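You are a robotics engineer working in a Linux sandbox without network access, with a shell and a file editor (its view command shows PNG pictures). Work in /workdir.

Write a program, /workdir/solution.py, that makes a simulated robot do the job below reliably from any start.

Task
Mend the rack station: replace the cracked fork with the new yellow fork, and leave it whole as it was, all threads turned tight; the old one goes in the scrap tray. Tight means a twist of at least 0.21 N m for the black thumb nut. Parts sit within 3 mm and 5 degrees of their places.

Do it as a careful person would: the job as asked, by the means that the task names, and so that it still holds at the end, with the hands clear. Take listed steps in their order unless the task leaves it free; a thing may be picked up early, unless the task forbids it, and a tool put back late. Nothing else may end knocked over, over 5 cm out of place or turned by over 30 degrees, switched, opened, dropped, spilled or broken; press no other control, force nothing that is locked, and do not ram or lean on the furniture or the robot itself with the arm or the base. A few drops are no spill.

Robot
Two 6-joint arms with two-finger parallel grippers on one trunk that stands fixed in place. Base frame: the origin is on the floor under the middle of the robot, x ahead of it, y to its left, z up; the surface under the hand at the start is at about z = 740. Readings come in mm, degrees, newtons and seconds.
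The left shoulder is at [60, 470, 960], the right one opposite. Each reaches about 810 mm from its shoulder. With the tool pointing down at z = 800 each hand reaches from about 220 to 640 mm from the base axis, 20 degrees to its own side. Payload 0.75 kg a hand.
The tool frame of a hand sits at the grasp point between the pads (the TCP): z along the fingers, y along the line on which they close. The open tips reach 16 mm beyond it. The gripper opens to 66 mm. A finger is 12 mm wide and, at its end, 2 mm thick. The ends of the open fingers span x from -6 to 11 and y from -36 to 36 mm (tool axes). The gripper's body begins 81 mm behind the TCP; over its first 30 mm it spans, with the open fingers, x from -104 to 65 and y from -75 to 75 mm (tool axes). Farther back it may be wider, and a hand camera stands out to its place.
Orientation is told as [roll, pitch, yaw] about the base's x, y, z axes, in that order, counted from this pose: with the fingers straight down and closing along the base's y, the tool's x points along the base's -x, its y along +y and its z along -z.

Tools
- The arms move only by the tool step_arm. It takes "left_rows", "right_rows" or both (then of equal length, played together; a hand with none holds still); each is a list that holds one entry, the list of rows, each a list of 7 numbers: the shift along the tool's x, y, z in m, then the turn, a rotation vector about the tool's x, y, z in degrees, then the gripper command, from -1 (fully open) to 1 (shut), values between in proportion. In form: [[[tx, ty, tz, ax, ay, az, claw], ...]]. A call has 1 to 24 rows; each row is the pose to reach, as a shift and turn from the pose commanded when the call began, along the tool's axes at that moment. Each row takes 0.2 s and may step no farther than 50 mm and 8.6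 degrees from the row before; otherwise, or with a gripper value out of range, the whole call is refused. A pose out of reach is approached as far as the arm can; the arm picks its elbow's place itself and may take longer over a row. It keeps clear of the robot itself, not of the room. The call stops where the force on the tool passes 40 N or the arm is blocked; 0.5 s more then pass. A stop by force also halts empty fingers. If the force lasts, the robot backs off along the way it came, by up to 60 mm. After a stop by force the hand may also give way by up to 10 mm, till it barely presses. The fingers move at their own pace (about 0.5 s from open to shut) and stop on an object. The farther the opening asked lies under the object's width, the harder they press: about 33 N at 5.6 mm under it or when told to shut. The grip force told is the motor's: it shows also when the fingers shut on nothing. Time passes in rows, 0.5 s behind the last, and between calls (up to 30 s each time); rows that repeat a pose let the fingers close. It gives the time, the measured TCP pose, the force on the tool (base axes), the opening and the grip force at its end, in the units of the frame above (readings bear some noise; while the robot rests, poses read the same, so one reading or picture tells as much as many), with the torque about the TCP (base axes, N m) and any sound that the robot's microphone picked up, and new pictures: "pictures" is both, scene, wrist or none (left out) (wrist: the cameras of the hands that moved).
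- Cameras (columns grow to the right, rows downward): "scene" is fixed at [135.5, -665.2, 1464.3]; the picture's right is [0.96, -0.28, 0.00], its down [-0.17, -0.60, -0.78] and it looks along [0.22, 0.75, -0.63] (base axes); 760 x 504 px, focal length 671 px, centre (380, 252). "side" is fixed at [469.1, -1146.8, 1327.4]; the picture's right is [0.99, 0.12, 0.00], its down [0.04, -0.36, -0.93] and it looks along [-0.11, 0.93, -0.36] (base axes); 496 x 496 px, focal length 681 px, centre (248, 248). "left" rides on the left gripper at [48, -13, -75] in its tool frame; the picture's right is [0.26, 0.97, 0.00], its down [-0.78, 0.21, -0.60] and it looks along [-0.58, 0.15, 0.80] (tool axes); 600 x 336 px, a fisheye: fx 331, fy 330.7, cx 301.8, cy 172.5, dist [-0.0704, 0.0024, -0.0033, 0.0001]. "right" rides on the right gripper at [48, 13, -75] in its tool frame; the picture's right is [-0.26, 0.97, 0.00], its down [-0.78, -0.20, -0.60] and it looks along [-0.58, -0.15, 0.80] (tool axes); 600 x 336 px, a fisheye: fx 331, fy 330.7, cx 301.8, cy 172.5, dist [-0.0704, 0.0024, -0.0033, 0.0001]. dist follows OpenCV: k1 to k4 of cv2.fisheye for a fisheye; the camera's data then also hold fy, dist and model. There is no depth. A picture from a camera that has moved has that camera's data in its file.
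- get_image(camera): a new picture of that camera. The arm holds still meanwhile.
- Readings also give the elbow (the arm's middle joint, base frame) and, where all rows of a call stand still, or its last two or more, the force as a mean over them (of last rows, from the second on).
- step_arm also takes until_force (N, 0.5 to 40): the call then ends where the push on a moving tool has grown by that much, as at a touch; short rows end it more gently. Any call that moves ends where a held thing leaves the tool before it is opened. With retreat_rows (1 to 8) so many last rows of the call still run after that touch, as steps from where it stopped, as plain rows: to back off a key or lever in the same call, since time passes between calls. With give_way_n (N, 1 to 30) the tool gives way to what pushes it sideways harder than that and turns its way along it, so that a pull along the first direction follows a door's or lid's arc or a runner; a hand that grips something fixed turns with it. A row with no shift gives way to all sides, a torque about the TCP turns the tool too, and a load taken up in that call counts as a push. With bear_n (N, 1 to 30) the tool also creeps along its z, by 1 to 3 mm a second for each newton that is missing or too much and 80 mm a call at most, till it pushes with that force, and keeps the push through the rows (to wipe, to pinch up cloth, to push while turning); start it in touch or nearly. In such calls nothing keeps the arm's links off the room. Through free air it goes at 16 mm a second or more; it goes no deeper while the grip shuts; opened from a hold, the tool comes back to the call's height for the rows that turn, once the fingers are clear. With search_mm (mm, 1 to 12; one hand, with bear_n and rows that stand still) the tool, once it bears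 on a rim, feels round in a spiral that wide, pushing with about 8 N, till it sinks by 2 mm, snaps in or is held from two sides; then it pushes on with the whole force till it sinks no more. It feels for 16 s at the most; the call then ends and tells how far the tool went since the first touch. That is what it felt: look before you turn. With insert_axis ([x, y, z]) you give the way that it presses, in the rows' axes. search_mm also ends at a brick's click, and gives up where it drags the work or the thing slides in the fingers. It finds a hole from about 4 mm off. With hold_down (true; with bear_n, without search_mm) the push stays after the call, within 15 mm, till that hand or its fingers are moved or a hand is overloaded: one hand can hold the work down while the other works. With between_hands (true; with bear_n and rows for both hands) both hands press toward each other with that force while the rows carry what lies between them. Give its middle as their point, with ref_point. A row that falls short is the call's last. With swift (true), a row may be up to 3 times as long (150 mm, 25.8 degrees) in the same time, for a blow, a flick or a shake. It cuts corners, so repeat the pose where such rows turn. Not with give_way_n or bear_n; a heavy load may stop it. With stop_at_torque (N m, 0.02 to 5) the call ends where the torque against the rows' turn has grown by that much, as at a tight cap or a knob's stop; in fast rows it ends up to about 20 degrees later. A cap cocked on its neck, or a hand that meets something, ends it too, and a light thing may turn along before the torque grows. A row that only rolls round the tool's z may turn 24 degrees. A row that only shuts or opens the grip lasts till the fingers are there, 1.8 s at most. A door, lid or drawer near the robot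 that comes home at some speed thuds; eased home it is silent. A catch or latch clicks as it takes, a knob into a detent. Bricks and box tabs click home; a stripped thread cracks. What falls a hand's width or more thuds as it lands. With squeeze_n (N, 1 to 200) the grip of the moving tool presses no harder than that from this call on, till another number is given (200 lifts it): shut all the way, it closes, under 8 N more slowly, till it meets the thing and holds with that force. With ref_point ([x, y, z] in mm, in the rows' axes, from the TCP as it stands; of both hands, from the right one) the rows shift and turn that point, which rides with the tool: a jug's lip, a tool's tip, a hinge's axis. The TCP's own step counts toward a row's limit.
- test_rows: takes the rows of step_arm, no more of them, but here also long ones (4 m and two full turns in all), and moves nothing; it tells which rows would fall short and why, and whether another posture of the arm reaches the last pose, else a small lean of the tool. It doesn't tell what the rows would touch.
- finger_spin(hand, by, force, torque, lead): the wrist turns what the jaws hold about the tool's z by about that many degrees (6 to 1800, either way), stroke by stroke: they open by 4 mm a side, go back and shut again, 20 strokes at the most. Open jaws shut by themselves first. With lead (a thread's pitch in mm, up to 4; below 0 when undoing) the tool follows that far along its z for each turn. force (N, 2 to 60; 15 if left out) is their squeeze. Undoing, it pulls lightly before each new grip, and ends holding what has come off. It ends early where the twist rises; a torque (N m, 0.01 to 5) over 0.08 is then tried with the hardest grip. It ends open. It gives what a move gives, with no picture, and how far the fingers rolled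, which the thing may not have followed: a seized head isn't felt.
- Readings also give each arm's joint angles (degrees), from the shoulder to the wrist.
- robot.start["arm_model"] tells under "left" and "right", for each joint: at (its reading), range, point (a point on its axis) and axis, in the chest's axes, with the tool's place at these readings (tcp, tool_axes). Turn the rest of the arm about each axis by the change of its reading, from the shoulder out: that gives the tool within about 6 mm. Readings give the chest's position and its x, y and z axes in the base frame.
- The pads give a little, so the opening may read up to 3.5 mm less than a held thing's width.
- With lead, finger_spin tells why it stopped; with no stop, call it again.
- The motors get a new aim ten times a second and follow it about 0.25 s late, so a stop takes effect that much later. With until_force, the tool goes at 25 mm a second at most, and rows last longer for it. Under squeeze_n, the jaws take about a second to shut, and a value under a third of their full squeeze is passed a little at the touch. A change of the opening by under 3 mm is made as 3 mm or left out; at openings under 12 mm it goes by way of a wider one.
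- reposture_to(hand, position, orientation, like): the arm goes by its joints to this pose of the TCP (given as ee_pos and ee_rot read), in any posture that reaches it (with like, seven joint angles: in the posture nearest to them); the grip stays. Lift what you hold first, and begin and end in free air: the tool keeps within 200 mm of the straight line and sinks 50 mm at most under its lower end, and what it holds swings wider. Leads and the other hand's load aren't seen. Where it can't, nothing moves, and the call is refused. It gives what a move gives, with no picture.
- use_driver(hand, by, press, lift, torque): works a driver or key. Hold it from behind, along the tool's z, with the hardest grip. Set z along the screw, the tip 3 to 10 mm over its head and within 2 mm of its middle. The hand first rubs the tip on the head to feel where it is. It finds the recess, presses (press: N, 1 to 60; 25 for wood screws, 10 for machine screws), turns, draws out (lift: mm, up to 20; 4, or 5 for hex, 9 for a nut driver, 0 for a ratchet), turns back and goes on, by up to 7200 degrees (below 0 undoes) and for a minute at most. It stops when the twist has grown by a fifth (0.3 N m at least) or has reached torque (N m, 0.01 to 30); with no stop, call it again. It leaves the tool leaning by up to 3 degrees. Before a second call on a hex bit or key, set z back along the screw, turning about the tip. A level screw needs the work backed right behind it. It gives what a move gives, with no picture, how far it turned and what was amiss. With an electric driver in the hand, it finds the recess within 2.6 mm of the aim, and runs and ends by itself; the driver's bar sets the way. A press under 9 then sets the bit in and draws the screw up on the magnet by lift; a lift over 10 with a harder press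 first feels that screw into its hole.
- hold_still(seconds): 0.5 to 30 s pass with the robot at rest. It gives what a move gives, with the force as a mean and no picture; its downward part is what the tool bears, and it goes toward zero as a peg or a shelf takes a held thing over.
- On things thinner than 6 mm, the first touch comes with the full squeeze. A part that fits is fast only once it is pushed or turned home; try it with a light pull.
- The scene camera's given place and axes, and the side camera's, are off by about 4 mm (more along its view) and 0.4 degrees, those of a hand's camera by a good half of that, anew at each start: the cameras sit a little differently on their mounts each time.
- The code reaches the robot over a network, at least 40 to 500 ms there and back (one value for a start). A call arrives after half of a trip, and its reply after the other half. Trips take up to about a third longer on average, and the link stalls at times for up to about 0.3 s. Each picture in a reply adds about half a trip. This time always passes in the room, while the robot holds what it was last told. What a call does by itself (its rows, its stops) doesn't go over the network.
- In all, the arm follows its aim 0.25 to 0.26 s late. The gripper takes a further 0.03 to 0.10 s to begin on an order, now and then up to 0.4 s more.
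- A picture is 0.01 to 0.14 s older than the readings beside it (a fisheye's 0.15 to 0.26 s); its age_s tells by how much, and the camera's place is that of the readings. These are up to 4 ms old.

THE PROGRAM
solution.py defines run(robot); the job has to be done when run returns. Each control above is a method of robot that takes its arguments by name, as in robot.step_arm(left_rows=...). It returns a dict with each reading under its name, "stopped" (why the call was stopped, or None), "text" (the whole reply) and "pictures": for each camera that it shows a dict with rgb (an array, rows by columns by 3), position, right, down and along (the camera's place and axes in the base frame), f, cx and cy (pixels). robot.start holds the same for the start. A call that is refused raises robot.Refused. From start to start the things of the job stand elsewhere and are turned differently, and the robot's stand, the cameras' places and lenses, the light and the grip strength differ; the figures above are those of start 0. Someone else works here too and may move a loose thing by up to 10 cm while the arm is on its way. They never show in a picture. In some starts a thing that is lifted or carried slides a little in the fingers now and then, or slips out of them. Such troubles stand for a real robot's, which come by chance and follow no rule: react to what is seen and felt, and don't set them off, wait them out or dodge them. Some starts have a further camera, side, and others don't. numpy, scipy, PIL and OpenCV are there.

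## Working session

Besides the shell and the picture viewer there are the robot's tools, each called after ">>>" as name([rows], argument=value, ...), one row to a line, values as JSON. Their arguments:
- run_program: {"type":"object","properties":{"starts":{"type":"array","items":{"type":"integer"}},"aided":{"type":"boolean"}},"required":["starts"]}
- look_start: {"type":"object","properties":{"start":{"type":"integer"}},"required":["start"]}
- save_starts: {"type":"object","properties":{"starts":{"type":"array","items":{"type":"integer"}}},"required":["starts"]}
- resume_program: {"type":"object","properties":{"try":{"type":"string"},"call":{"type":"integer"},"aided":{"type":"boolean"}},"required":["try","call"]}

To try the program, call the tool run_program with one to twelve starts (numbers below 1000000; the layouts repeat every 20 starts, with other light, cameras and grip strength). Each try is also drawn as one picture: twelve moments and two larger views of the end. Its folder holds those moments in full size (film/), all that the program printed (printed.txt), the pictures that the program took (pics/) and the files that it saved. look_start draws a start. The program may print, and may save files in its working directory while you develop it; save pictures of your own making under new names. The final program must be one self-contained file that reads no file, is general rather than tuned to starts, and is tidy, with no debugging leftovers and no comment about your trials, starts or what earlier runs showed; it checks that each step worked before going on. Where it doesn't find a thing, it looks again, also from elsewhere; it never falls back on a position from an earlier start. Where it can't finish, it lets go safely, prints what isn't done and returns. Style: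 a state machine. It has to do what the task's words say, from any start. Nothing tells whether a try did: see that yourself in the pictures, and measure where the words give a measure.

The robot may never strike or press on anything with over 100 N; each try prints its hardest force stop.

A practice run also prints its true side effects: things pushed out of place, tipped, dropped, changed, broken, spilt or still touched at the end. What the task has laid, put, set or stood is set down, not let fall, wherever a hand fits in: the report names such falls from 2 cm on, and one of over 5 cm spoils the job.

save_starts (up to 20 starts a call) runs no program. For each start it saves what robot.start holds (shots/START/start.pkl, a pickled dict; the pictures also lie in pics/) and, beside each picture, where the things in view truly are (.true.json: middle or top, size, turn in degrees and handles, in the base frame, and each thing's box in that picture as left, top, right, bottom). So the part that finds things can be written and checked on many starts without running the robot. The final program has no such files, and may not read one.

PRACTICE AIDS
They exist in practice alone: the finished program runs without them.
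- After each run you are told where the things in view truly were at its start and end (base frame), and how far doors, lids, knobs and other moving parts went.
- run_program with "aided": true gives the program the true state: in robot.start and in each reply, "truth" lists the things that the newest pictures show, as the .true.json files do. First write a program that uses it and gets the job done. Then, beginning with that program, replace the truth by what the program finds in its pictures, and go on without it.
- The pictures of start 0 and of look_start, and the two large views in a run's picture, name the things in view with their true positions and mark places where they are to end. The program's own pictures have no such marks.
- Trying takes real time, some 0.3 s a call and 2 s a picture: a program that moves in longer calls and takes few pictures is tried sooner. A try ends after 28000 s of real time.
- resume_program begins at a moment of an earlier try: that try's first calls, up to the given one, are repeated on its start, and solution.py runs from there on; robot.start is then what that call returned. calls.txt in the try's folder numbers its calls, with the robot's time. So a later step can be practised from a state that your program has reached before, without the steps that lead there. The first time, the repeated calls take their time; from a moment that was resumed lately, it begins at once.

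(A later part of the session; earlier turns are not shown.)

>>> run_program(starts=[150,151,152,153,154,155,156,157,158,159], aided=false)

```text
start 150: the program ran to its end; ended at 1522 s after 768 calls; force stops 0; side effects: none; picture: runs/101_start150/film.png
truly, at the start (base frame, mm): yellow fork middle [400.0, 101.0, 747.0], turned 113.0 degrees; clamp bar middle [455.0, -60.0, 830.0], turned -90.0 degrees; empty tool holder middle [395.0, -60.0, 831.0], turned -90.0 degrees; black thumb nut middle [455.0, -12.0, 845.0], turned -90.0 degrees; black thumb nut middle [455.0, -108.0, 845.0], turned -90.0 degrees; cracked fork middle [425.0, -60.0, 817.0], turned -90.0 degrees; fork scrap top [440.0, -260.0, 744.0], turned -90.0 degrees; scrap tray middle [440.0, -260.0, 752.0], turned -90.0 degrees; flange disc middle [355.0, -430.0, 744.0], turned -90.0 degrees; long sanding strip middle [460.0, -430.0, 763.0], turned 0.0 degrees; long sanding strip middle [460.0, -468.0, 763.0], turned 0.0 degrees; rack station leaflet middle [637.0, -60.0, 873.0], turned -90.0 degrees; long sanding strip middle [460.0, -506.0, 763.0], turned 0.0 degrees; flange disc middle [355.0, -520.0, 744.0], turned -90.0 degrees; long strip rack middle [460.0, -525.0, 747.0], turned -90.0 degrees; long sanding strip middle [460.0, -544.0, 763.0], turned 0.0 degrees
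truly, at the end (base frame, mm): yellow fork middle [425.0, -60.0, 817.0], turned -90.0 degrees; clamp bar middle [456.0, -61.0, 830.0], turned -90.0 degrees; empty tool holder middle [396.0, -59.0, 831.0], turned -91.0 degrees; black thumb nut middle [455.0, -12.0, 845.0], turned 22.0 degrees; black thumb nut middle [455.0, -108.0, 845.0], turned -10.0 degrees; cracked fork middle [441.0, -260.0, 751.0], turned -94.0 degrees; fork scrap top [440.0, -260.0, 744.0], turned -90.0 degrees; flange disc middle [355.0, -430.0, 744.0], turned -90.0 degrees; scrap tray middle [440.0, -260.0, 752.0], turned -90.0 degrees; flange disc middle [355.0, -520.0, 744.0], turned -90.0 degrees; long sanding strip middle [460.0, -430.0, 763.0], turned 0.0 degrees; long sanding strip middle [460.0, -468.0, 763.0], turned 0.0 degrees; long sanding strip middle [460.0, -506.0, 763.0], turned 0.0 degrees; slotted hub middle [345.0, -610.0, 758.0], turned -90.0 degrees; long sanding strip middle [460.0, -544.0, 763.0], turned 0.0 degrees; long strip rack middle [460.0, -525.0, 747.0], turned -90.0 degrees

start 151: the program ran to its end; ended at 1525 s after 757 calls; force stops 0; side effects: none; picture: runs/101_start151/film.png
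truly, at the start (base frame, mm): yellow fork middle [416.0, 124.0, 747.0], turned 19.0 degrees; clamp bar middle [405.0, -60.0, 830.0], turned -90.0 degrees; empty tool holder middle [345.0, -60.0, 831.0], turned -90.0 degrees; black thumb nut middle [405.0, -12.0, 845.0], turned -90.0 degrees; black thumb nut middle [405.0, -108.0, 845.0], turned -90.0 degrees; cracked fork middle [375.0, -60.0, 817.0], turned -90.0 degrees; fork scrap top [390.0, -260.0, 744.0], turned -90.0 degrees; scrap tray middle [390.0, -260.0, 752.0], turned -90.0 degrees; rack station leaflet middle [587.0, -60.0, 873.0], turned -90.0 degrees; long sanding strip middle [410.0, -430.0, 763.0], turned 0.0 degrees; flange disc middle [305.0, -430.0, 744.0], turned -90.0 degrees; long sanding strip middle [410.0, -468.0, 763.0], turned 0.0 degrees; long sanding strip middle [410.0, -506.0, 763.0], turned 0.0 degrees; flange disc middle [305.0, -520.0, 744.0], turned -90.0 degrees; long strip rack middle [410.0, -525.0, 747.0], turned -90.0 degrees; long sanding strip middle [410.0, -544.0, 763.0], turned 0.0 degrees
truly, at the end (base frame, mm): yellow fork middle [375.0, -60.0, 817.0], turned -90.0 degrees; clamp bar middle [406.0, -61.0, 830.0], turned -90.0 degrees; empty tool holder middle [345.0, -60.0, 831.0], turned -90.0 degrees; black thumb nut middle [405.0, -12.0, 845.0], turned -42.0 degrees; black thumb nut middle [405.0, -108.0, 845.0], turned -52.0 degrees; cracked fork middle [387.0, -257.0, 751.0], turned -90.0 degrees; fork scrap top [390.0, -260.0, 744.0], turned -90.0 degrees; flange disc middle [305.0, -430.0, 744.0], turned -90.0 degrees; long sanding strip middle [410.0, -430.0, 763.0], turned 0.0 degrees; scrap tray middle [390.0, -260.0, 752.0], turned -90.0 degrees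; flange disc middle [305.0, -520.0, 744.0], turned -90.0 degrees; long sanding strip middle [410.0, -468.0, 763.0], turned 0.0 degrees; long sanding strip middle [410.0, -506.0, 763.0], turned 0.0 degrees; long sanding strip middle [410.0, -544.0, 763.0], turned 0.0 degrees; long strip rack middle [410.0, -525.0, 747.0], turned -90.0 degrees; slotted hub middle [295.0, -610.0, 758.0], turned -90.0 degrees
set_down: the tool holder has left the hand

start 152: the program ran to its end; ended at 1618 s after 802 calls; force stops 0; side effects: none; picture: runs/101_start152/film.png
truly, at the start (base frame, mm): yellow fork middle [318.0, 317.0, 747.0], turned -137.0 degrees; clamp bar middle [405.0, 90.0, 830.0], turned -90.0 degrees; empty tool holder middle [345.0, 90.0, 831.0], turned -90.0 degrees; black thumb nut middle [405.0, 138.0, 845.0], turned -90.0 degrees; black thumb nut middle [405.0, 42.0, 845.0], turned -90.0 degrees; cracked fork middle [375.0, 90.0, 817.0], turned -90.0 degrees; fork scrap top [390.0, -110.0, 744.0], turned -90.0 degrees; scrap tray middle [390.0, -110.0, 752.0], turned -90.0 degrees; rack station leaflet middle [591.0, 97.0, 873.0], turned -90.0 degrees; long sanding strip middle [410.0, -280.0, 763.0], turned 0.0 degrees; flange disc middle [305.0, -280.0, 744.0], turned -90.0 degrees; long sanding strip middle [410.0, -318.0, 763.0], turned 0.0 degrees; long sanding strip middle [410.0, -356.0, 763.0], turned 0.0 degrees; flange disc middle [305.0, -370.0, 744.0], turned -90.0 degrees; long strip rack middle [410.0, -375.0, 747.0], turned -90.0 degrees; long sanding strip middle [410.0, -394.0, 763.0], turned 0.0 degrees
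truly, at the end (base frame, mm): yellow fork middle [375.0, 90.0, 817.0], turned -90.0 degrees; clamp bar middle [405.0, 90.0, 830.0], turned -90.0 degrees; empty tool holder middle [346.0, 90.0, 831.0], turned -89.0 degrees; black thumb nut middle [405.0, 138.0, 845.0], turned -18.0 degrees; black thumb nut middle [405.0, 42.0, 845.0], turned -21.0 degrees; cracked fork middle [387.0, -110.0, 751.0], turned 106.0 degrees; fork scrap top [390.0, -109.0, 744.0], turned -90.0 degrees; flange disc middle [305.0, -370.0, 744.0], turned -90.0 degrees; flange disc middle [305.0, -280.0, 744.0], turned -90.0 degrees; slotted hub middle [295.0, -460.0, 758.0], turned -90.0 degrees; long sanding strip middle [410.0, -318.0, 763.0], turned 0.0 degrees; long sanding strip middle [410.0, -356.0, 763.0], turned 0.0 degrees; long sanding strip middle [410.0, -280.0, 763.0], turned 0.0 degrees; long sanding strip middle [410.0, -394.0, 763.0], turned 0.0 degrees; long strip rack middle [410.0, -375.0, 747.0], turned -90.0 degrees; long sanding strip middle [410.0, -432.0, 763.0], turned 0.0 degrees
approach: the clamp bar is not where it was

start 153: the program ran to its end; ended at 1434 s after 720 calls; force stops 0; side effects: none; picture: runs/101_start153/film.png
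truly, at the start (base frame, mm): yellow fork middle [332.0, 199.0, 747.0], turned -132.0 degrees; clamp bar middle [405.0, -10.0, 830.0], turned -90.0 degrees; empty tool holder middle [345.0, -10.0, 831.0], turned -90.0 degrees; black thumb nut middle [405.0, 38.0, 845.0], turned -90.0 degrees; black thumb nut middle [405.0, -58.0, 845.0], turned -90.0 degrees; cracked fork middle [375.0, -10.0, 817.0], turned -90.0 degrees; fork scrap top [390.0, -210.0, 744.0], turned -90.0 degrees; scrap tray middle [390.0, -210.0, 752.0], turned -90.0 degrees; rack station leaflet middle [587.0, -10.0, 873.0], turned -90.0 degrees; long sanding strip middle [410.0, -380.0, 763.0], turned 0.0 degrees; flange disc middle [305.0, -380.0, 744.0], turned -90.0 degrees; long sanding strip middle [410.0, -418.0, 763.0], turned 0.0 degrees; long sanding strip middle [410.0, -456.0, 763.0], turned 0.0 degrees; flange disc middle [305.0, -470.0, 744.0], turned -90.0 degrees; long strip rack middle [410.0, -475.0, 747.0], turned -90.0 degrees; long sanding strip middle [410.0, -494.0, 763.0], turned 0.0 degrees
truly, at the end (base frame, mm): yellow fork middle [375.0, -10.0, 817.0], turned -90.0 degrees; clamp bar middle [405.0, -11.0, 830.0], turned -90.0 degrees; empty tool holder middle [346.0, -10.0, 831.0], turned -91.0 degrees; black thumb nut middle [405.0, 38.0, 845.0], turned -103.0 degrees; black thumb nut middle [405.0, -58.0, 845.0], turned -52.0 degrees; cracked fork middle [388.0, -208.0, 751.0], turned -90.0 degrees; fork scrap top [390.0, -210.0, 744.0], turned -90.0 degrees; flange disc middle [305.0, -380.0, 744.0], turned -90.0 degrees; long sanding strip middle [410.0, -380.0, 763.0], turned 0.0 degrees; flange disc middle [305.0, -470.0, 744.0], turned -90.0 degrees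; long sanding strip middle [410.0, -418.0, 763.0], turned 0.0 degrees; long sanding strip middle [410.0, -456.0, 763.0], turned 0.0 degrees; scrap tray middle [390.0, -210.0, 752.0], turned -90.0 degrees; long sanding strip middle [410.0, -494.0, 763.0], turned 0.0 degrees; slotted hub middle [295.0, -560.0, 758.0], turned -90.0 degrees; long strip rack middle [410.0, -475.0, 747.0], turned -90.0 degrees

start 154: the program ran to its end; ended at 1687 s after 772 calls; force stops 0; side effects: none; picture: runs/101_start154/film.png
truly, at the start (base frame, mm): yellow fork middle [430.0, 118.0, 747.0], turned 133.0 degrees; clamp bar middle [505.0, -110.0, 830.0], turned -90.0 degrees; empty tool holder middle [445.0, -110.0, 831.0], turned -90.0 degrees; black thumb nut middle [505.0, -62.0, 845.0], turned -90.0 degrees; black thumb nut middle [505.0, -158.0, 845.0], turned -90.0 degrees; cracked fork middle [475.0, -110.0, 817.0], turned -90.0 degrees; fork scrap top [490.0, -310.0, 744.0], turned -90.0 degrees; scrap tray middle [490.0, -310.0, 752.0], turned -90.0 degrees; flange disc middle [405.0, -480.0, 744.0], turned -90.0 degrees; long sanding strip middle [510.0, -480.0, 763.0], turned 0.0 degrees; rack station leaflet middle [687.0, -110.0, 873.0], turned -90.0 degrees; long sanding strip middle [510.0, -518.0, 763.0], turned 0.0 degrees
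truly, at the end (base frame, mm): yellow fork middle [475.0, -110.0, 817.0], turned -90.0 degrees; clamp bar middle [506.0, -109.0, 830.0], turned -90.0 degrees; empty tool holder middle [445.0, -110.0, 831.0], turned -90.0 degrees; black thumb nut middle [505.0, -62.0, 845.0], turned -23.0 degrees; black thumb nut middle [505.0, -158.0, 845.0], turned 9.0 degrees; cracked fork middle [484.0, -312.0, 751.0], turned -89.0 degrees; fork scrap top [490.0, -312.0, 744.0], turned -90.0 degrees; flange disc middle [405.0, -480.0, 744.0], turned -90.0 degrees; scrap tray middle [490.0, -312.0, 752.0], turned -90.0 degrees; flange disc middle [405.0, -570.0, 744.0], turned -90.0 degrees; long sanding strip middle [510.0, -480.0, 763.0], turned 0.0 degrees; long sanding strip middle [510.0, -518.0, 763.0], turned 0.0 degrees

start 155: the program ran to its end; ended at 1455 s after 775 calls; force stops 0; side effects: none; picture: runs/101_start155/film.png
truly, at the start (base frame, mm): yellow fork middle [446.0, 273.0, 747.0], turned -57.0 degrees; clamp bar middle [455.0, 90.0, 830.0], turned -90.0 degrees; empty tool holder middle [395.0, 90.0, 831.0], turned -90.0 degrees; black thumb nut middle [455.0, 138.0, 845.0], turned -90.0 degrees; black thumb nut middle [455.0, 42.0, 845.0], turned -90.0 degrees; cracked fork middle [425.0, 90.0, 817.0], turned -90.0 degrees; fork scrap top [440.0, -110.0, 744.0], turned -90.0 degrees; scrap tray middle [440.0, -110.0, 752.0], turned -90.0 degrees; flange disc middle [355.0, -280.0, 744.0], turned -90.0 degrees; long sanding strip middle [460.0, -280.0, 763.0], turned 0.0 degrees; rack station leaflet middle [637.0, 90.0, 873.0], turned -90.0 degrees; long sanding strip middle [460.0, -318.0, 763.0], turned 0.0 degrees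; long sanding strip middle [460.0, -356.0, 763.0], turned 0.0 degrees; flange disc middle [355.0, -370.0, 744.0], turned -90.0 degrees; long strip rack middle [460.0, -375.0, 747.0], turned -90.0 degrees; long sanding strip middle [460.0, -394.0, 763.0], turned 0.0 degrees
truly, at the end (base frame, mm): yellow fork middle [425.0, 90.0, 817.0], turned -90.0 degrees; clamp bar middle [455.0, 89.0, 830.0], turned -90.0 degrees; empty tool holder middle [396.0, 90.0, 831.0], turned -91.0 degrees; black thumb nut middle [455.0, 138.0, 845.0], turned -52.0 degrees; black thumb nut middle [455.0, 42.0, 845.0], turned -18.0 degrees; cracked fork middle [438.0, -109.0, 751.0], turned -90.0 degrees; fork scrap top [440.0, -111.0, 744.0], turned -90.0 degrees; flange disc middle [355.0, -280.0, 744.0], turned -90.0 degrees; flange disc middle [355.0, -370.0, 744.0], turned -90.0 degrees; slotted hub middle [345.0, -460.0, 758.0], turned -90.0 degrees; long sanding strip middle [460.0, -318.0, 763.0], turned 0.0 degrees; long sanding strip middle [460.0, -356.0, 763.0], turned 0.0 degrees; long sanding strip middle [460.0, -280.0, 763.0], turned 0.0 degrees; long sanding strip middle [460.0, -394.0, 763.0], turned 0.0 degrees; long strip rack middle [460.0, -375.0, 747.0], turned -90.0 degrees; long sanding strip middle [460.0, -432.0, 763.0], turned 0.0 degrees

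start 156: the program ran to its end; ended at 1700 s after 769 calls; force stops 0; side effects: none; picture: runs/101_start156/film.png
truly, at the start (base frame, mm): yellow fork middle [347.0, 228.0, 747.0], turned -45.0 degrees; clamp bar middle [455.0, 40.0, 830.0], turned -90.0 degrees; empty tool holder middle [395.0, 40.0, 831.0], turned -90.0 degrees; black thumb nut middle [455.0, 88.0, 845.0], turned -90.0 degrees; black thumb nut middle [455.0, -8.0, 845.0], turned -90.0 degrees; cracked fork middle [425.0, 40.0, 817.0], turned -90.0 degrees; fork scrap top [440.0, -160.0, 744.0], turned -90.0 degrees; scrap tray middle [440.0, -160.0, 752.0], turned -90.0 degrees; flange disc middle [355.0, -330.0, 744.0], turned -90.0 degrees; long sanding strip middle [460.0, -330.0, 763.0], turned 0.0 degrees; long sanding strip middle [460.0, -368.0, 763.0], turned 0.0 degrees; long sanding strip middle [460.0, -406.0, 763.0], turned 0.0 degrees; rack station leaflet middle [637.0, 40.0, 873.0], turned -90.0 degrees; flange disc middle [355.0, -420.0, 744.0], turned -90.0 degrees; long strip rack middle [460.0, -425.0, 747.0], turned -90.0 degrees; long sanding strip middle [460.0, -444.0, 763.0], turned 0.0 degrees
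truly, at the end (base frame, mm): yellow fork middle [425.0, 40.0, 817.0], turned -90.0 degrees; clamp bar middle [455.0, 39.0, 830.0], turned -90.0 degrees; empty tool holder middle [396.0, 40.0, 831.0], turned -91.0 degrees; black thumb nut middle [455.0, 88.0, 845.0], turned -58.0 degrees; black thumb nut middle [455.0, -8.0, 845.0], turned 12.0 degrees; cracked fork middle [437.0, -158.0, 751.0], turned -90.0 degrees; fork scrap top [440.0, -160.0, 744.0], turned -90.0 degrees; flange disc middle [355.0, -330.0, 744.0], turned -90.0 degrees; flange disc middle [355.0, -420.0, 744.0], turned -90.0 degrees; slotted hub middle [345.0, -510.0, 758.0], turned -90.0 degrees; long sanding strip middle [460.0, -330.0, 763.0], turned 0.0 degrees; long sanding strip middle [460.0, -368.0, 763.0], turned 0.0 degrees; long sanding strip middle [460.0, -406.0, 763.0], turned 0.0 degrees; long sanding strip middle [460.0, -444.0, 763.0], turned 0.0 degrees; long strip rack middle [460.0, -425.0, 747.0], turned -90.0 degrees; long sanding strip middle [460.0, -482.0, 763.0], turned 0.0 degrees

start 157: the program ran to its end; ended at 1972 s after 817 calls; force stops 0; side effects: none; picture: runs/101_start157/film.png
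truly, at the start (base frame, mm): yellow fork middle [312.0, 188.0, 747.0], turned -143.0 degrees; clamp bar middle [405.0, 40.0, 830.0], turned -90.0 degrees; empty tool holder middle [345.0, 40.0, 831.0], turned -90.0 degrees; black thumb nut middle [405.0, 88.0, 845.0], turned -90.0 degrees; black thumb nut middle [405.0, -8.0, 845.0], turned -90.0 degrees; cracked fork middle [375.0, 40.0, 817.0], turned -90.0 degrees; fork scrap top [390.0, -160.0, 744.0], turned -90.0 degrees; scrap tray middle [390.0, -160.0, 752.0], turned -90.0 degrees; long sanding strip middle [410.0, -330.0, 763.0], turned 0.0 degrees; flange disc middle [305.0, -330.0, 744.0], turned -90.0 degrees; long sanding strip middle [410.0, -368.0, 763.0], turned 0.0 degrees; rack station leaflet middle [587.0, 40.0, 873.0], turned -90.0 degrees; long sanding strip middle [410.0, -406.0, 763.0], turned 0.0 degrees; flange disc middle [305.0, -420.0, 744.0], turned -90.0 degrees; long strip rack middle [410.0, -425.0, 747.0], turned -90.0 degrees; long sanding strip middle [410.0, -444.0, 763.0], turned 0.0 degrees
truly, at the end (base frame, mm): yellow fork middle [375.0, 40.0, 817.0], turned -90.0 degrees; clamp bar middle [405.0, 41.0, 830.0], turned -90.0 degrees; empty tool holder middle [346.0, 40.0, 831.0], turned -89.0 degrees; black thumb nut middle [405.0, 88.0, 845.0], turned -121.0 degrees; black thumb nut middle [405.0, -8.0, 845.0], turned -43.0 degrees; cracked fork middle [382.0, -158.0, 751.0], turned -90.0 degrees; fork scrap top [390.0, -161.0, 744.0], turned -90.0 degrees; flange disc middle [305.0, -330.0, 744.0], turned -90.0 degrees; flange disc middle [305.0, -420.0, 744.0], turned -90.0 degrees; long sanding strip middle [410.0, -330.0, 763.0], turned 0.0 degrees; long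 sanding strip middle [410.0, -368.0, 763.0], turned 0.0 degrees; slotted hub middle [295.0, -510.0, 758.0], turned -90.0 degrees; long sanding strip middle [410.0, -406.0, 763.0], turned 0.0 degrees; long sanding strip middle [410.0, -444.0, 763.0], turned 0.0 degrees; long strip rack middle [410.0, -425.0, 747.0], turned -90.0 degrees; long sanding strip middle [410.0, -482.0, 763.0], turned 0.0 degrees
set_down: the left nut has left the hand

start 158: the program ran to its end; ended at 1680 s after 748 calls; force stops 0; side effects: none; picture: runs/101_start158/film.png
truly, at the start (base frame, mm): yellow fork middle [343.0, 65.0, 747.0], turned 69.0 degrees; clamp bar middle [455.0, -60.0, 830.0], turned -90.0 degrees; empty tool holder middle [395.0, -60.0, 831.0], turned -90.0 degrees; black thumb nut middle [455.0, -12.0, 845.0], turned -90.0 degrees; black thumb nut middle [455.0, -108.0, 845.0], turned -90.0 degrees; cracked fork middle [425.0, -60.0, 817.0], turned -90.0 degrees; fork scrap top [440.0, -260.0, 744.0], turned -90.0 degrees; scrap tray middle [440.0, -260.0, 752.0], turned -90.0 degrees; long sanding strip middle [460.0, -430.0, 763.0], turned 0.0 degrees; flange disc middle [355.0, -430.0, 744.0], turned -90.0 degrees; rack station leaflet middle [637.0, -60.0, 873.0], turned -90.0 degrees; long sanding strip middle [460.0, -468.0, 763.0], turned 0.0 degrees; long sanding strip middle [460.0, -506.0, 763.0], turned 0.0 degrees; flange disc middle [355.0, -520.0, 744.0], turned -90.0 degrees; long strip rack middle [460.0, -525.0, 747.0], turned -90.0 degrees; long sanding strip middle [460.0, -544.0, 763.0], turned 0.0 degrees
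truly, at the end (base frame, mm): yellow fork middle [425.0, -60.0, 817.0], turned -90.0 degrees; clamp bar middle [455.0, -61.0, 830.0], turned -90.0 degrees; empty tool holder middle [396.0, -60.0, 831.0], turned -90.0 degrees; black thumb nut middle [455.0, -12.0, 845.0], turned 23.0 degrees; black thumb nut middle [455.0, -108.0, 845.0], turned -76.0 degrees; cracked fork middle [440.0, -259.0, 751.0], turned -89.0 degrees; fork scrap top [440.0, -261.0, 744.0], turned -90.0 degrees; flange disc middle [355.0, -430.0, 744.0], turned -90.0 degrees; scrap tray middle [440.0, -261.0, 752.0], turned -90.0 degrees; flange disc middle [355.0, -520.0, 744.0], turned -90.0 degrees; long sanding strip middle [460.0, -430.0, 763.0], turned 0.0 degrees; long sanding strip middle [460.0, -468.0, 763.0], turned 0.0 degrees; long sanding strip middle [460.0, -506.0, 763.0], turned 0.0 degrees; slotted hub middle [345.0, -610.0, 758.0], turned -90.0 degrees; long sanding strip middle [460.0, -544.0, 763.0], turned 0.0 degrees; long strip rack middle [460.0, -525.0, 747.0], turned -90.0 degrees

start 159: the program ran to its end; ended at 2074 s after 896 calls; force stops 0; side effects: none; picture: runs/101_start159/film.png
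truly, at the start (base frame, mm): yellow fork middle [292.0, 43.0, 747.0], turned 0.0 degrees; clamp bar middle [455.0, 40.0, 830.0], turned -90.0 degrees; empty tool holder middle [395.0, 40.0, 831.0], turned -90.0 degrees; black thumb nut middle [455.0, 88.0, 845.0], turned -90.0 degrees; black thumb nut middle [455.0, -8.0, 845.0], turned -90.0 degrees; cracked fork middle [425.0, 40.0, 817.0], turned -90.0 degrees; fork scrap top [440.0, -160.0, 744.0], turned -90.0 degrees; rack station leaflet middle [637.0, 40.0, 873.0], turned -90.0 degrees; scrap tray middle [440.0, -160.0, 752.0], turned -90.0 degrees; flange disc middle [355.0, -330.0, 744.0], turned -90.0 degrees; long sanding strip middle [460.0, -330.0, 763.0], turned 0.0 degrees
truly, at the end (base frame, mm): yellow fork middle [425.0, 40.0, 817.0], turned -90.0 degrees; clamp bar middle [455.0, 39.0, 830.0], turned -90.0 degrees; empty tool holder middle [396.0, 40.0, 831.0], turned -91.0 degrees; black thumb nut middle [455.0, 88.0, 845.0], turned -15.0 degrees; black thumb nut middle [455.0, -8.0, 845.0], turned -11.0 degrees; cracked fork middle [441.0, -160.0, 751.0], turned -88.0 degrees; fork scrap top [440.0, -163.0, 744.0], turned -88.0 degrees; flange disc middle [355.0, -330.0, 744.0], turned -90.0 degrees; flange disc middle [355.0, -420.0, 744.0], turned -90.0 degrees; slotted hub middle [345.0, -510.0, 758.0], turned -90.0 degrees; long sanding strip middle [460.0, -330.0, 763.0], turned 0.0 degrees; long sanding strip middle [460.0, -368.0, 763.0], turned 0.0 degrees; long sanding strip middle [460.0, -406.0, 763.0], turned 0.0 degrees; long sanding strip middle [460.0, -444.0, 763.0], turned 0.0 degrees; long strip rack middle [460.0, -425.0, 747.0], turned -90.0 degrees; long sanding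 strip middle [460.0, -482.0, 763.0], turned 0.0 degrees
set_down: the right nut has left the hand
approach: the clamp bar is not where it was
```

```bash
cd /workdir && cmp dev/final_101.py solution.py && echo same && wc -l solution.py && cat dev/ends.py && cat dev/endprobe.py && ls
```

```text
same
2428 solution.py
import sys,glob,cv2,numpy as np
tiles=[]
for d in sorted(glob.glob('/workdir/runs/%s_start*'%sys.argv[1])):
    im=cv2.imread(sorted(glob.glob(d+'/film/11_*'))[0]); h,w=im.shape[:2]
    t=cv2.resize(im[int(.08*h):int(.8*h),int(.22*w):int(.72*w)],(380,364),interpolation=cv2.INTER_AREA)
    cv2.putText(t,d.split('start')[1],(4,18),0,.6,(0,255,0),2); tiles.append(t)
while len(tiles)%4: tiles.append(np.zeros_like(tiles[0]))
cv2.imwrite('/workdir/v/m.png',np.vstack([np.hstack(tiles[i:i+4]) for i in range(0,len(tiles),4)]))


# ---- probe: twist needed to loosen each nut at the end of an earlier try ----
import pickle as _pk, glob as _glob, json as _json
class _R:
    def __init__(s,r,start): s.__dict__.update(r=r,start=start,truth=None)
    def __getattr__(s,n):
        a=getattr(s.r,n)
        if n=='Refused': return a
        def f(**k):
            res=a(**k)
            if res.get('truth'): s.__dict__['truth']=res['truth']
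            return res
        return f
def run(robot):
    now=robot.start
    r=robot.get_image(camera='scene'); cam=np.array(r['pictures']['scene']['position'])
    starts={p.split('/')[-2]:_pk.load(open(p,'rb')) for p in _glob.glob('/workdir/shots/13[0-9]/start.pkl')}
    S=min(starts,key=lambda k:np.linalg.norm(np.array(starts[k]['pictures']['scene']['position'])-cam))
    R=_R(robot,starts[S]); J=Job(R); kit=J.kit
    for arm in J.arms:
        arm.absorb(robot.hold_still(seconds=0.5)); arm.aim=arm.read.copy()
        for _ in range(4):
            if arm.send([raised(arm.aim,8*(k+1)) for k in range(4)],until_force=0.5)['stopped']: break
        else: print('no stop',arm.side)
        arm.fingers_to(FULL_GAP); arm.last_seen=arm.read.copy()
    seated=[kit.new_fork,kit.bar,*kit.nuts,kit.holder]
    for arm in J.arms: J.park(arm)
    group=[(BASE,pose())]+[(p.shape,p.seat) for p in seated]
    for view,camera in J.far_sights():
        at,score=J.pick_out(view,camera,group,grid(280,640,-300,300,5),range(-30,31,10))
        if score>.52: J.station=at; break
    for p in seated: p.place,p.at,p.tight,p.run_down,p.bears=Place.SEAT,J.station@p.seat,True,True,True
    sights=J.far_sights(); first=list(islice(sights,3)); J.find(kit.tray,chain(first,sights))
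    kit.old_fork.place,kit.old_fork.at=Place.TRAY,raised(kit.tray.at,4)
    J.ground=ground_heights(first,J.things(),J.station,J.find_leaflet(first))
    for nut in kit.nuts:
        J.move=Planner(nut,kit,J.arms,J.station,J.ground).fetch(Place.TABLE); J.approach(); arm=J.move.arm
        J.take_nut_anew(100); out=[]
        for _ in range(12):
            J.turn_nut(-2); out.append(-float(arm.resistance))
            if len(out)>4 and out[-1]<max(out)-.05: break
        J.turn_nut(4); on=[]
        for _ in range(14):
            J.turn_nut(2); on.append(float(arm.resistance))
            if on[-1]>.45: break
        J.withdraw()
        print(S,nut.name,'loosens at %.2f'%max(out),' '.join('%d'%round(100*t) for t in out),'| back to %.2f'%on[-1])
dev
pics
runs
sets
shots
solution.py
start0
tt.py
v
var
```

```bash
cd /workdir && python dev/ends.py 101; ls -la v/m.png
```

```text
-rw-r--r-- 1 agent agent 1748530 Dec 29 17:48 v/m.png
```

View /workdir/v/m.png

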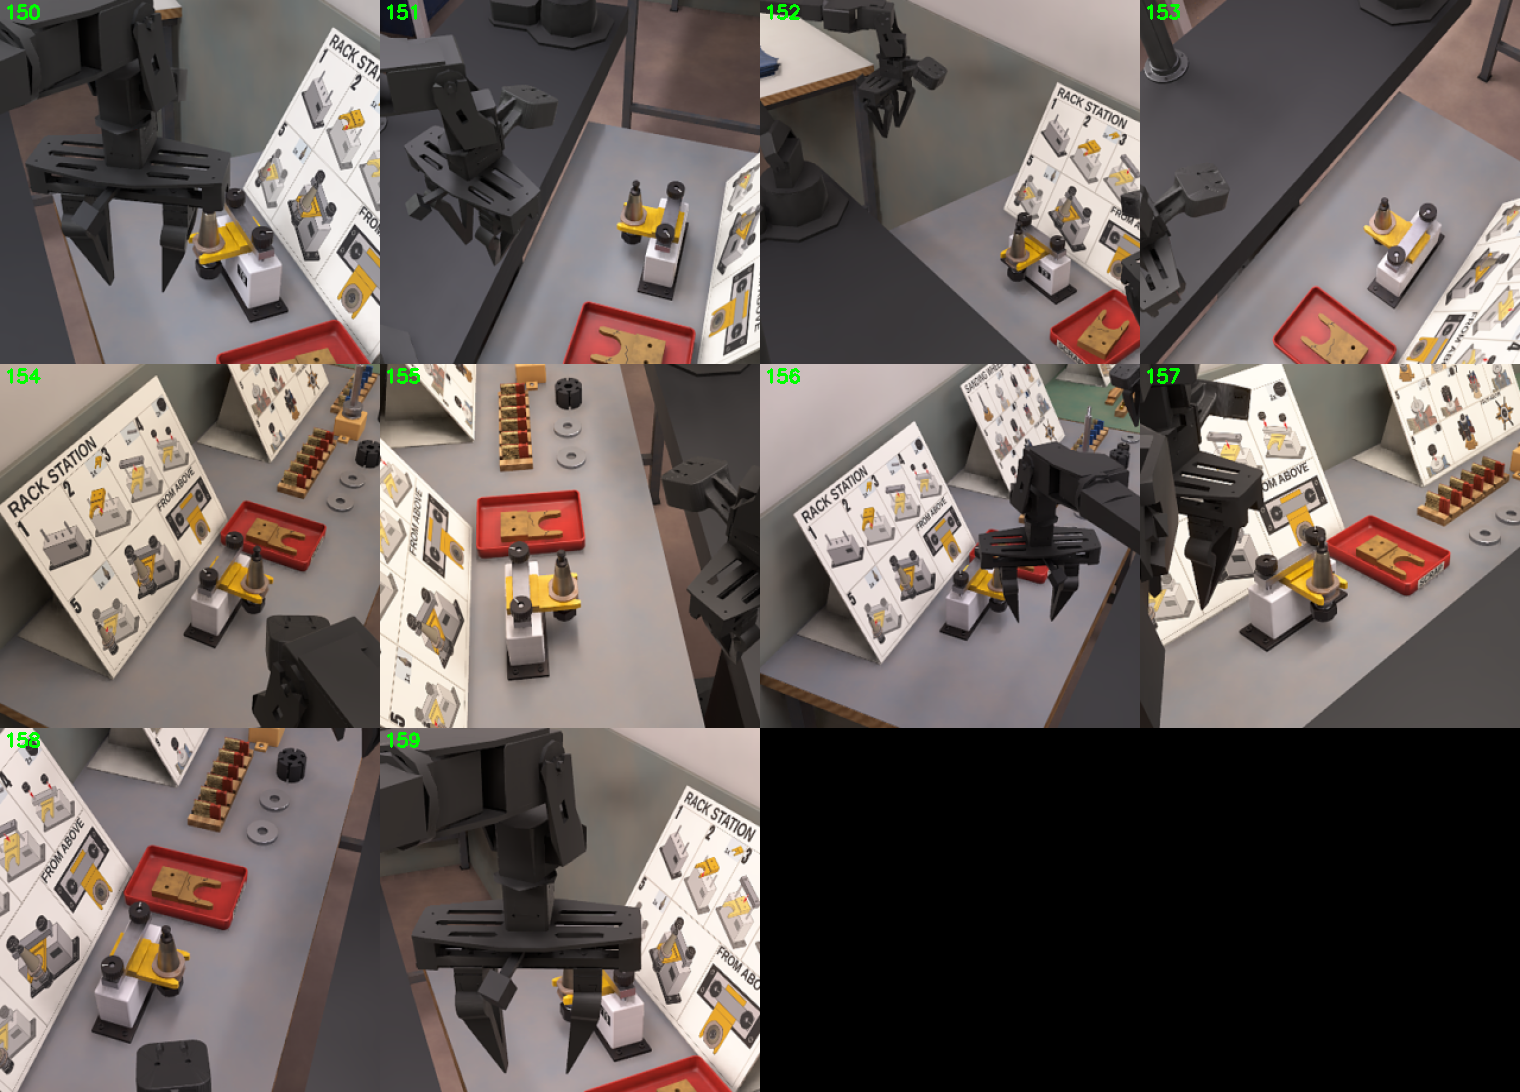

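>>> save_starts(starts=[150,151,152,153,154,155,156,157,158,159])

```text
shots/150: start.pkl, pics/000_scene.true.json, pics/000_right.true.json, pics/000_left.true.json, pics/000_side.true.json
shots/151: start.pkl, pics/000_scene.true.json, pics/000_right.true.json, pics/000_left.true.json, pics/000_side.true.json
shots/152: start.pkl, pics/000_scene.true.json, pics/000_right.true.json, pics/000_left.true.json, pics/000_side.true.json
shots/153: start.pkl, pics/000_scene.true.json, pics/000_right.true.json, pics/000_left.true.json, pics/000_side.true.json
shots/154: start.pkl, pics/000_scene.true.json, pics/000_right.true.json, pics/000_left.true.json, pics/000_side.true.json
shots/155: start.pkl, pics/000_scene.true.json, pics/000_right.true.json, pics/000_left.true.json, pics/000_side.true.json
shots/156: start.pkl, pics/000_scene.true.json, pics/000_right.true.json, pics/000_left.true.json, pics/000_side.true.json
shots/157: start.pkl, pics/000_scene.true.json, pics/000_right.true.json, pics/000_left.true.json, pics/000_side.true.json
shots/158: start.pkl, pics/000_scene.true.json, pics/000_right.true.json, pics/000_left.true.json, pics/000_side.true.json
shots/159: start.pkl, pics/000_scene.true.json, pics/000_right.true.json, pics/000_left.true.json, pics/000_side.true.json
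```

```bash
cd /workdir && cmp dev/final_101.py solution.py && echo same; ls shots | tr '\n' ' '; echo; ls runs | tail -14; for s in 150 151 152 153 154 155 156 157 158 159; do echo -n "$s: "; tail -1 runs/101_start$s/calls.txt | cut -c1-120; done
```

```text
same
0 1 10 11 110 111 112 113 114 115 116 117 118 119 12 120 127 13 130 131 132 133 134 135 136 137 138 139 14 140 141 142 143 144 145 146 147 148 149 15 150 151 152 153 154 155 156 157 158 159 16 17 18 19 2 3 4 5 6 7 8 9 
096_start149
098_start142
099_start142
100_start142
101_start150
101_start151
101_start152
101_start153
101_start154
101_start155
101_start156
101_start157
101_start158
101_start159
150: 768 1522.2 s step_arm
151: 757 1525.2 s step_arm
152: 802 1617.9 s step_arm
153: 720 1434.0 s step_arm
154: 772 1687.2 s step_arm
155: 775 1455.2 s step_arm
156: 769 1699.5 s step_arm
157: 817 1971.7 s step_arm
158: 748 1679.4 s step_arm
159: 896 2073.5 s step_arm
```

```bash
cd /workdir && sed -i 's#shots/13\[0-9\]#shots/15[0-9]#' dev/endprobe.py && grep -n 'shots/' dev/endprobe.py && cat dev/final_101.py dev/endprobe.py > solution.py && python -c "import ast;ast.parse(open('solution.py').read())"
```

```text
18:    starts={p.split('/')[-2]:_pk.load(open(p,'rb')) for p in _glob.glob('/workdir/shots/15[0-9]/start.pkl')}
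```

>>> resume_program(try="101_start157", call=817)

```text
start 157: the program ran to its end; ended at 2133 s after 81 calls; force stops 0; side effects: none; picture: runs/103_start157/film.png
truly, at the start (base frame, mm): yellow fork middle [312.0, 188.0, 747.0], turned -143.0 degrees; clamp bar middle [405.0, 40.0, 830.0], turned -90.0 degrees; empty tool holder middle [345.0, 40.0, 831.0], turned -90.0 degrees; black thumb nut middle [405.0, 88.0, 845.0], turned -90.0 degrees; black thumb nut middle [405.0, -8.0, 845.0], turned -90.0 degrees; cracked fork middle [375.0, 40.0, 817.0], turned -90.0 degrees; fork scrap top [390.0, -160.0, 744.0], turned -90.0 degrees; scrap tray middle [390.0, -160.0, 752.0], turned -90.0 degrees; long sanding strip middle [410.0, -330.0, 763.0], turned 0.0 degrees; flange disc middle [305.0, -330.0, 744.0], turned -90.0 degrees; long sanding strip middle [410.0, -368.0, 763.0], turned 0.0 degrees; rack station leaflet middle [587.0, 40.0, 873.0], turned -90.0 degrees; long sanding strip middle [410.0, -406.0, 763.0], turned 0.0 degrees; flange disc middle [305.0, -420.0, 744.0], turned -90.0 degrees; long strip rack middle [410.0, -425.0, 747.0], turned -90.0 degrees; long sanding strip middle [410.0, -444.0, 763.0], turned 0.0 degrees
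truly, at the end (base frame, mm): yellow fork middle [375.0, 40.0, 817.0], turned -90.0 degrees; clamp bar middle [405.0, 41.0, 830.0], turned -90.0 degrees; empty tool holder middle [346.0, 40.0, 831.0], turned -89.0 degrees; black thumb nut middle [405.0, 88.0, 845.0], turned -121.0 degrees; black thumb nut middle [405.0, -8.0, 845.0], turned -43.0 degrees; cracked fork middle [382.0, -158.0, 751.0], turned -90.0 degrees; fork scrap top [390.0, -161.0, 744.0], turned -90.0 degrees; rack station leaflet middle [587.0, 40.0, 873.0], turned -90.0 degrees; scrap tray middle [390.0, -161.0, 752.0], turned -90.0 degrees; flange disc middle [305.0, -330.0, 744.0], turned -90.0 degrees; flange disc middle [305.0, -420.0, 744.0], turned -90.0 degrees; long sanding strip middle [410.0, -330.0, 763.0], turned 0.0 degrees; long sanding strip middle [410.0, -368.0, 763.0], turned 0.0 degrees; long sanding strip middle [410.0, -406.0, 763.0], turned 0.0 degrees; slotted hub middle [295.0, -510.0, 758.0], turned -90.0 degrees; long sanding strip middle [410.0, -444.0, 763.0], turned 0.0 degrees
157 the right nut loosens at 0.42 42 36 34 33 28 | back to 0.50
157 the left nut loosens at 0.29 29 24 23 19 5 | back to 0.20
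```

```bash
cd /workdir && cp dev/final_101.py solution.py && cat runs/101_start157/printed.txt && grep -n "def \|^class " solution.py | sed -n '1,400p' | grep -n -i "nut\|tight\|twist\|resist"
```

```text
set_down: the left nut has left the hand
42:333:def nut_shape():
103:955:    def twist(self):
105:969:    def resistance(self):
137:1217:def nut_part(name, side):
145:1266:    def nut_to_turn(self):
227:2178:    def nut_height(self):
228:2181:    def take_nut_anew(self, twist):
229:2196:    def turn_nut(self, angle, **options):
234:2303:    def tighten(self):
235:2325:    def doubt_next_nut(self):
```

```bash
cd /workdir && ls runs/103_start157 runs/101_start157; grep -n "TIGHT\|tight" solution.py | head -60; ls dev | tr '\n' ' '
```

```text
runs/101_start157:
calls.txt
film
film.png
pics
printed.txt
solution.py

runs/103_start157:
calls.txt
film
film.png
pics
printed.txt
solution.py
4:back, and the nuts are turned tight. Things are found by fitting their shapes to the edges in the pictures; the same
1149:    tight: bool = True
1270:        loose = [nut for nut in self.nuts if nut.place is Place.SEAT and not nut.tight]
1706:        part.tight = part.shape is not NUT
1723:State = Enum("State", "SURVEY CHOOSE SEARCH APPROACH UNSCREW GRASP DRAG SET_DOWN LOWER_ON RUN_DOWN TIGHTEN SLIDE_IN "
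1733:TIGHT_TWISTS = (0.35, 0.35, 0.35, 0.35, 0.32, 0.29, 0.26)
1734:LAST_TIGHTENINGS = 3
1759:        self.tightenings_due = 0
1796:            firm = [part for part in self.kit.those(Place.SEAT) if part.tight]
2139:            return State.TIGHTEN if part.run_down else State.RUN_DOWN
2210:        nut.tight = nut.run_down = nut.bears = False
2277:        part.tight = part.run_down = part.bears = False
2282:        part.tight = part.shape is not NUT
2303:    def tighten(self):
2304:        """Turns a nut down on the bar, then on in small steps until two readings in a row tell that it is tight.
2312:        for tight in TIGHT_TWISTS:
2317:                if min(twists[-2:]) > tight - 0.04 and np.mean(twists[-2:]) > tight:
2318:                    nut.tight, nut.at = True, self.station @ nut.seat
2323:        raise Setback(f"{nut.name} does not get tight")
2326:        """The clamp may settle as the holder goes in, so the nuts are then tightened again, turn and turn about."""
2327:        if self.tightenings_due:
2328:            self.tightenings_due -= 1
2329:            self.kit.nuts[self.tightenings_due % 2].tight = False
2371:        part.tight = False
2376:        part.tight, self.tightenings_due = True, LAST_TIGHTENINGS
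2413:            if not nut.tight:
2414:                print(f"not done: {nut.name} is not tight")
ba0.py bak base.py base0.py cal1.pkl calfinger.py calfork.py calh2.py calh3.py calholder.py calstation.py clear.py dr.sh dry.py endprobe.py ends.py ev.sh evalfind.py evalset.py fin.py final_052.py final_058.py final_073.py final_084.py final_101.py hev.py hev2.py hev3.py hset.py ims.py kin0.py leaf.py leafev.py lint.py lyset.pkl lyset.py mc.py mc2.py mk.sh mkset.py mkworlds.py model0.py mont.py ny.py o.sh old opts.py ov.py p1_geom.py p2_shapes.py p3_parts.py p4_view.py p5_arm.py p65_kit.py p6_room.py p75_find.py p7_plan.py p8_job.py parmodel.py pics.py pm.py r.sh rec.py rim.py samp.py samples.pkl sev.pkl sev.py sev2.py sev3.py sev4.py sev5.py slips.py slst.py sub.py survev.py sv.py t.py tq.py tr.py vis0.py worlds3.pkl x1.py x2.py xdrop.py xdrop1.py xh.py xh2.py xp.py xr.py xt.py 
```

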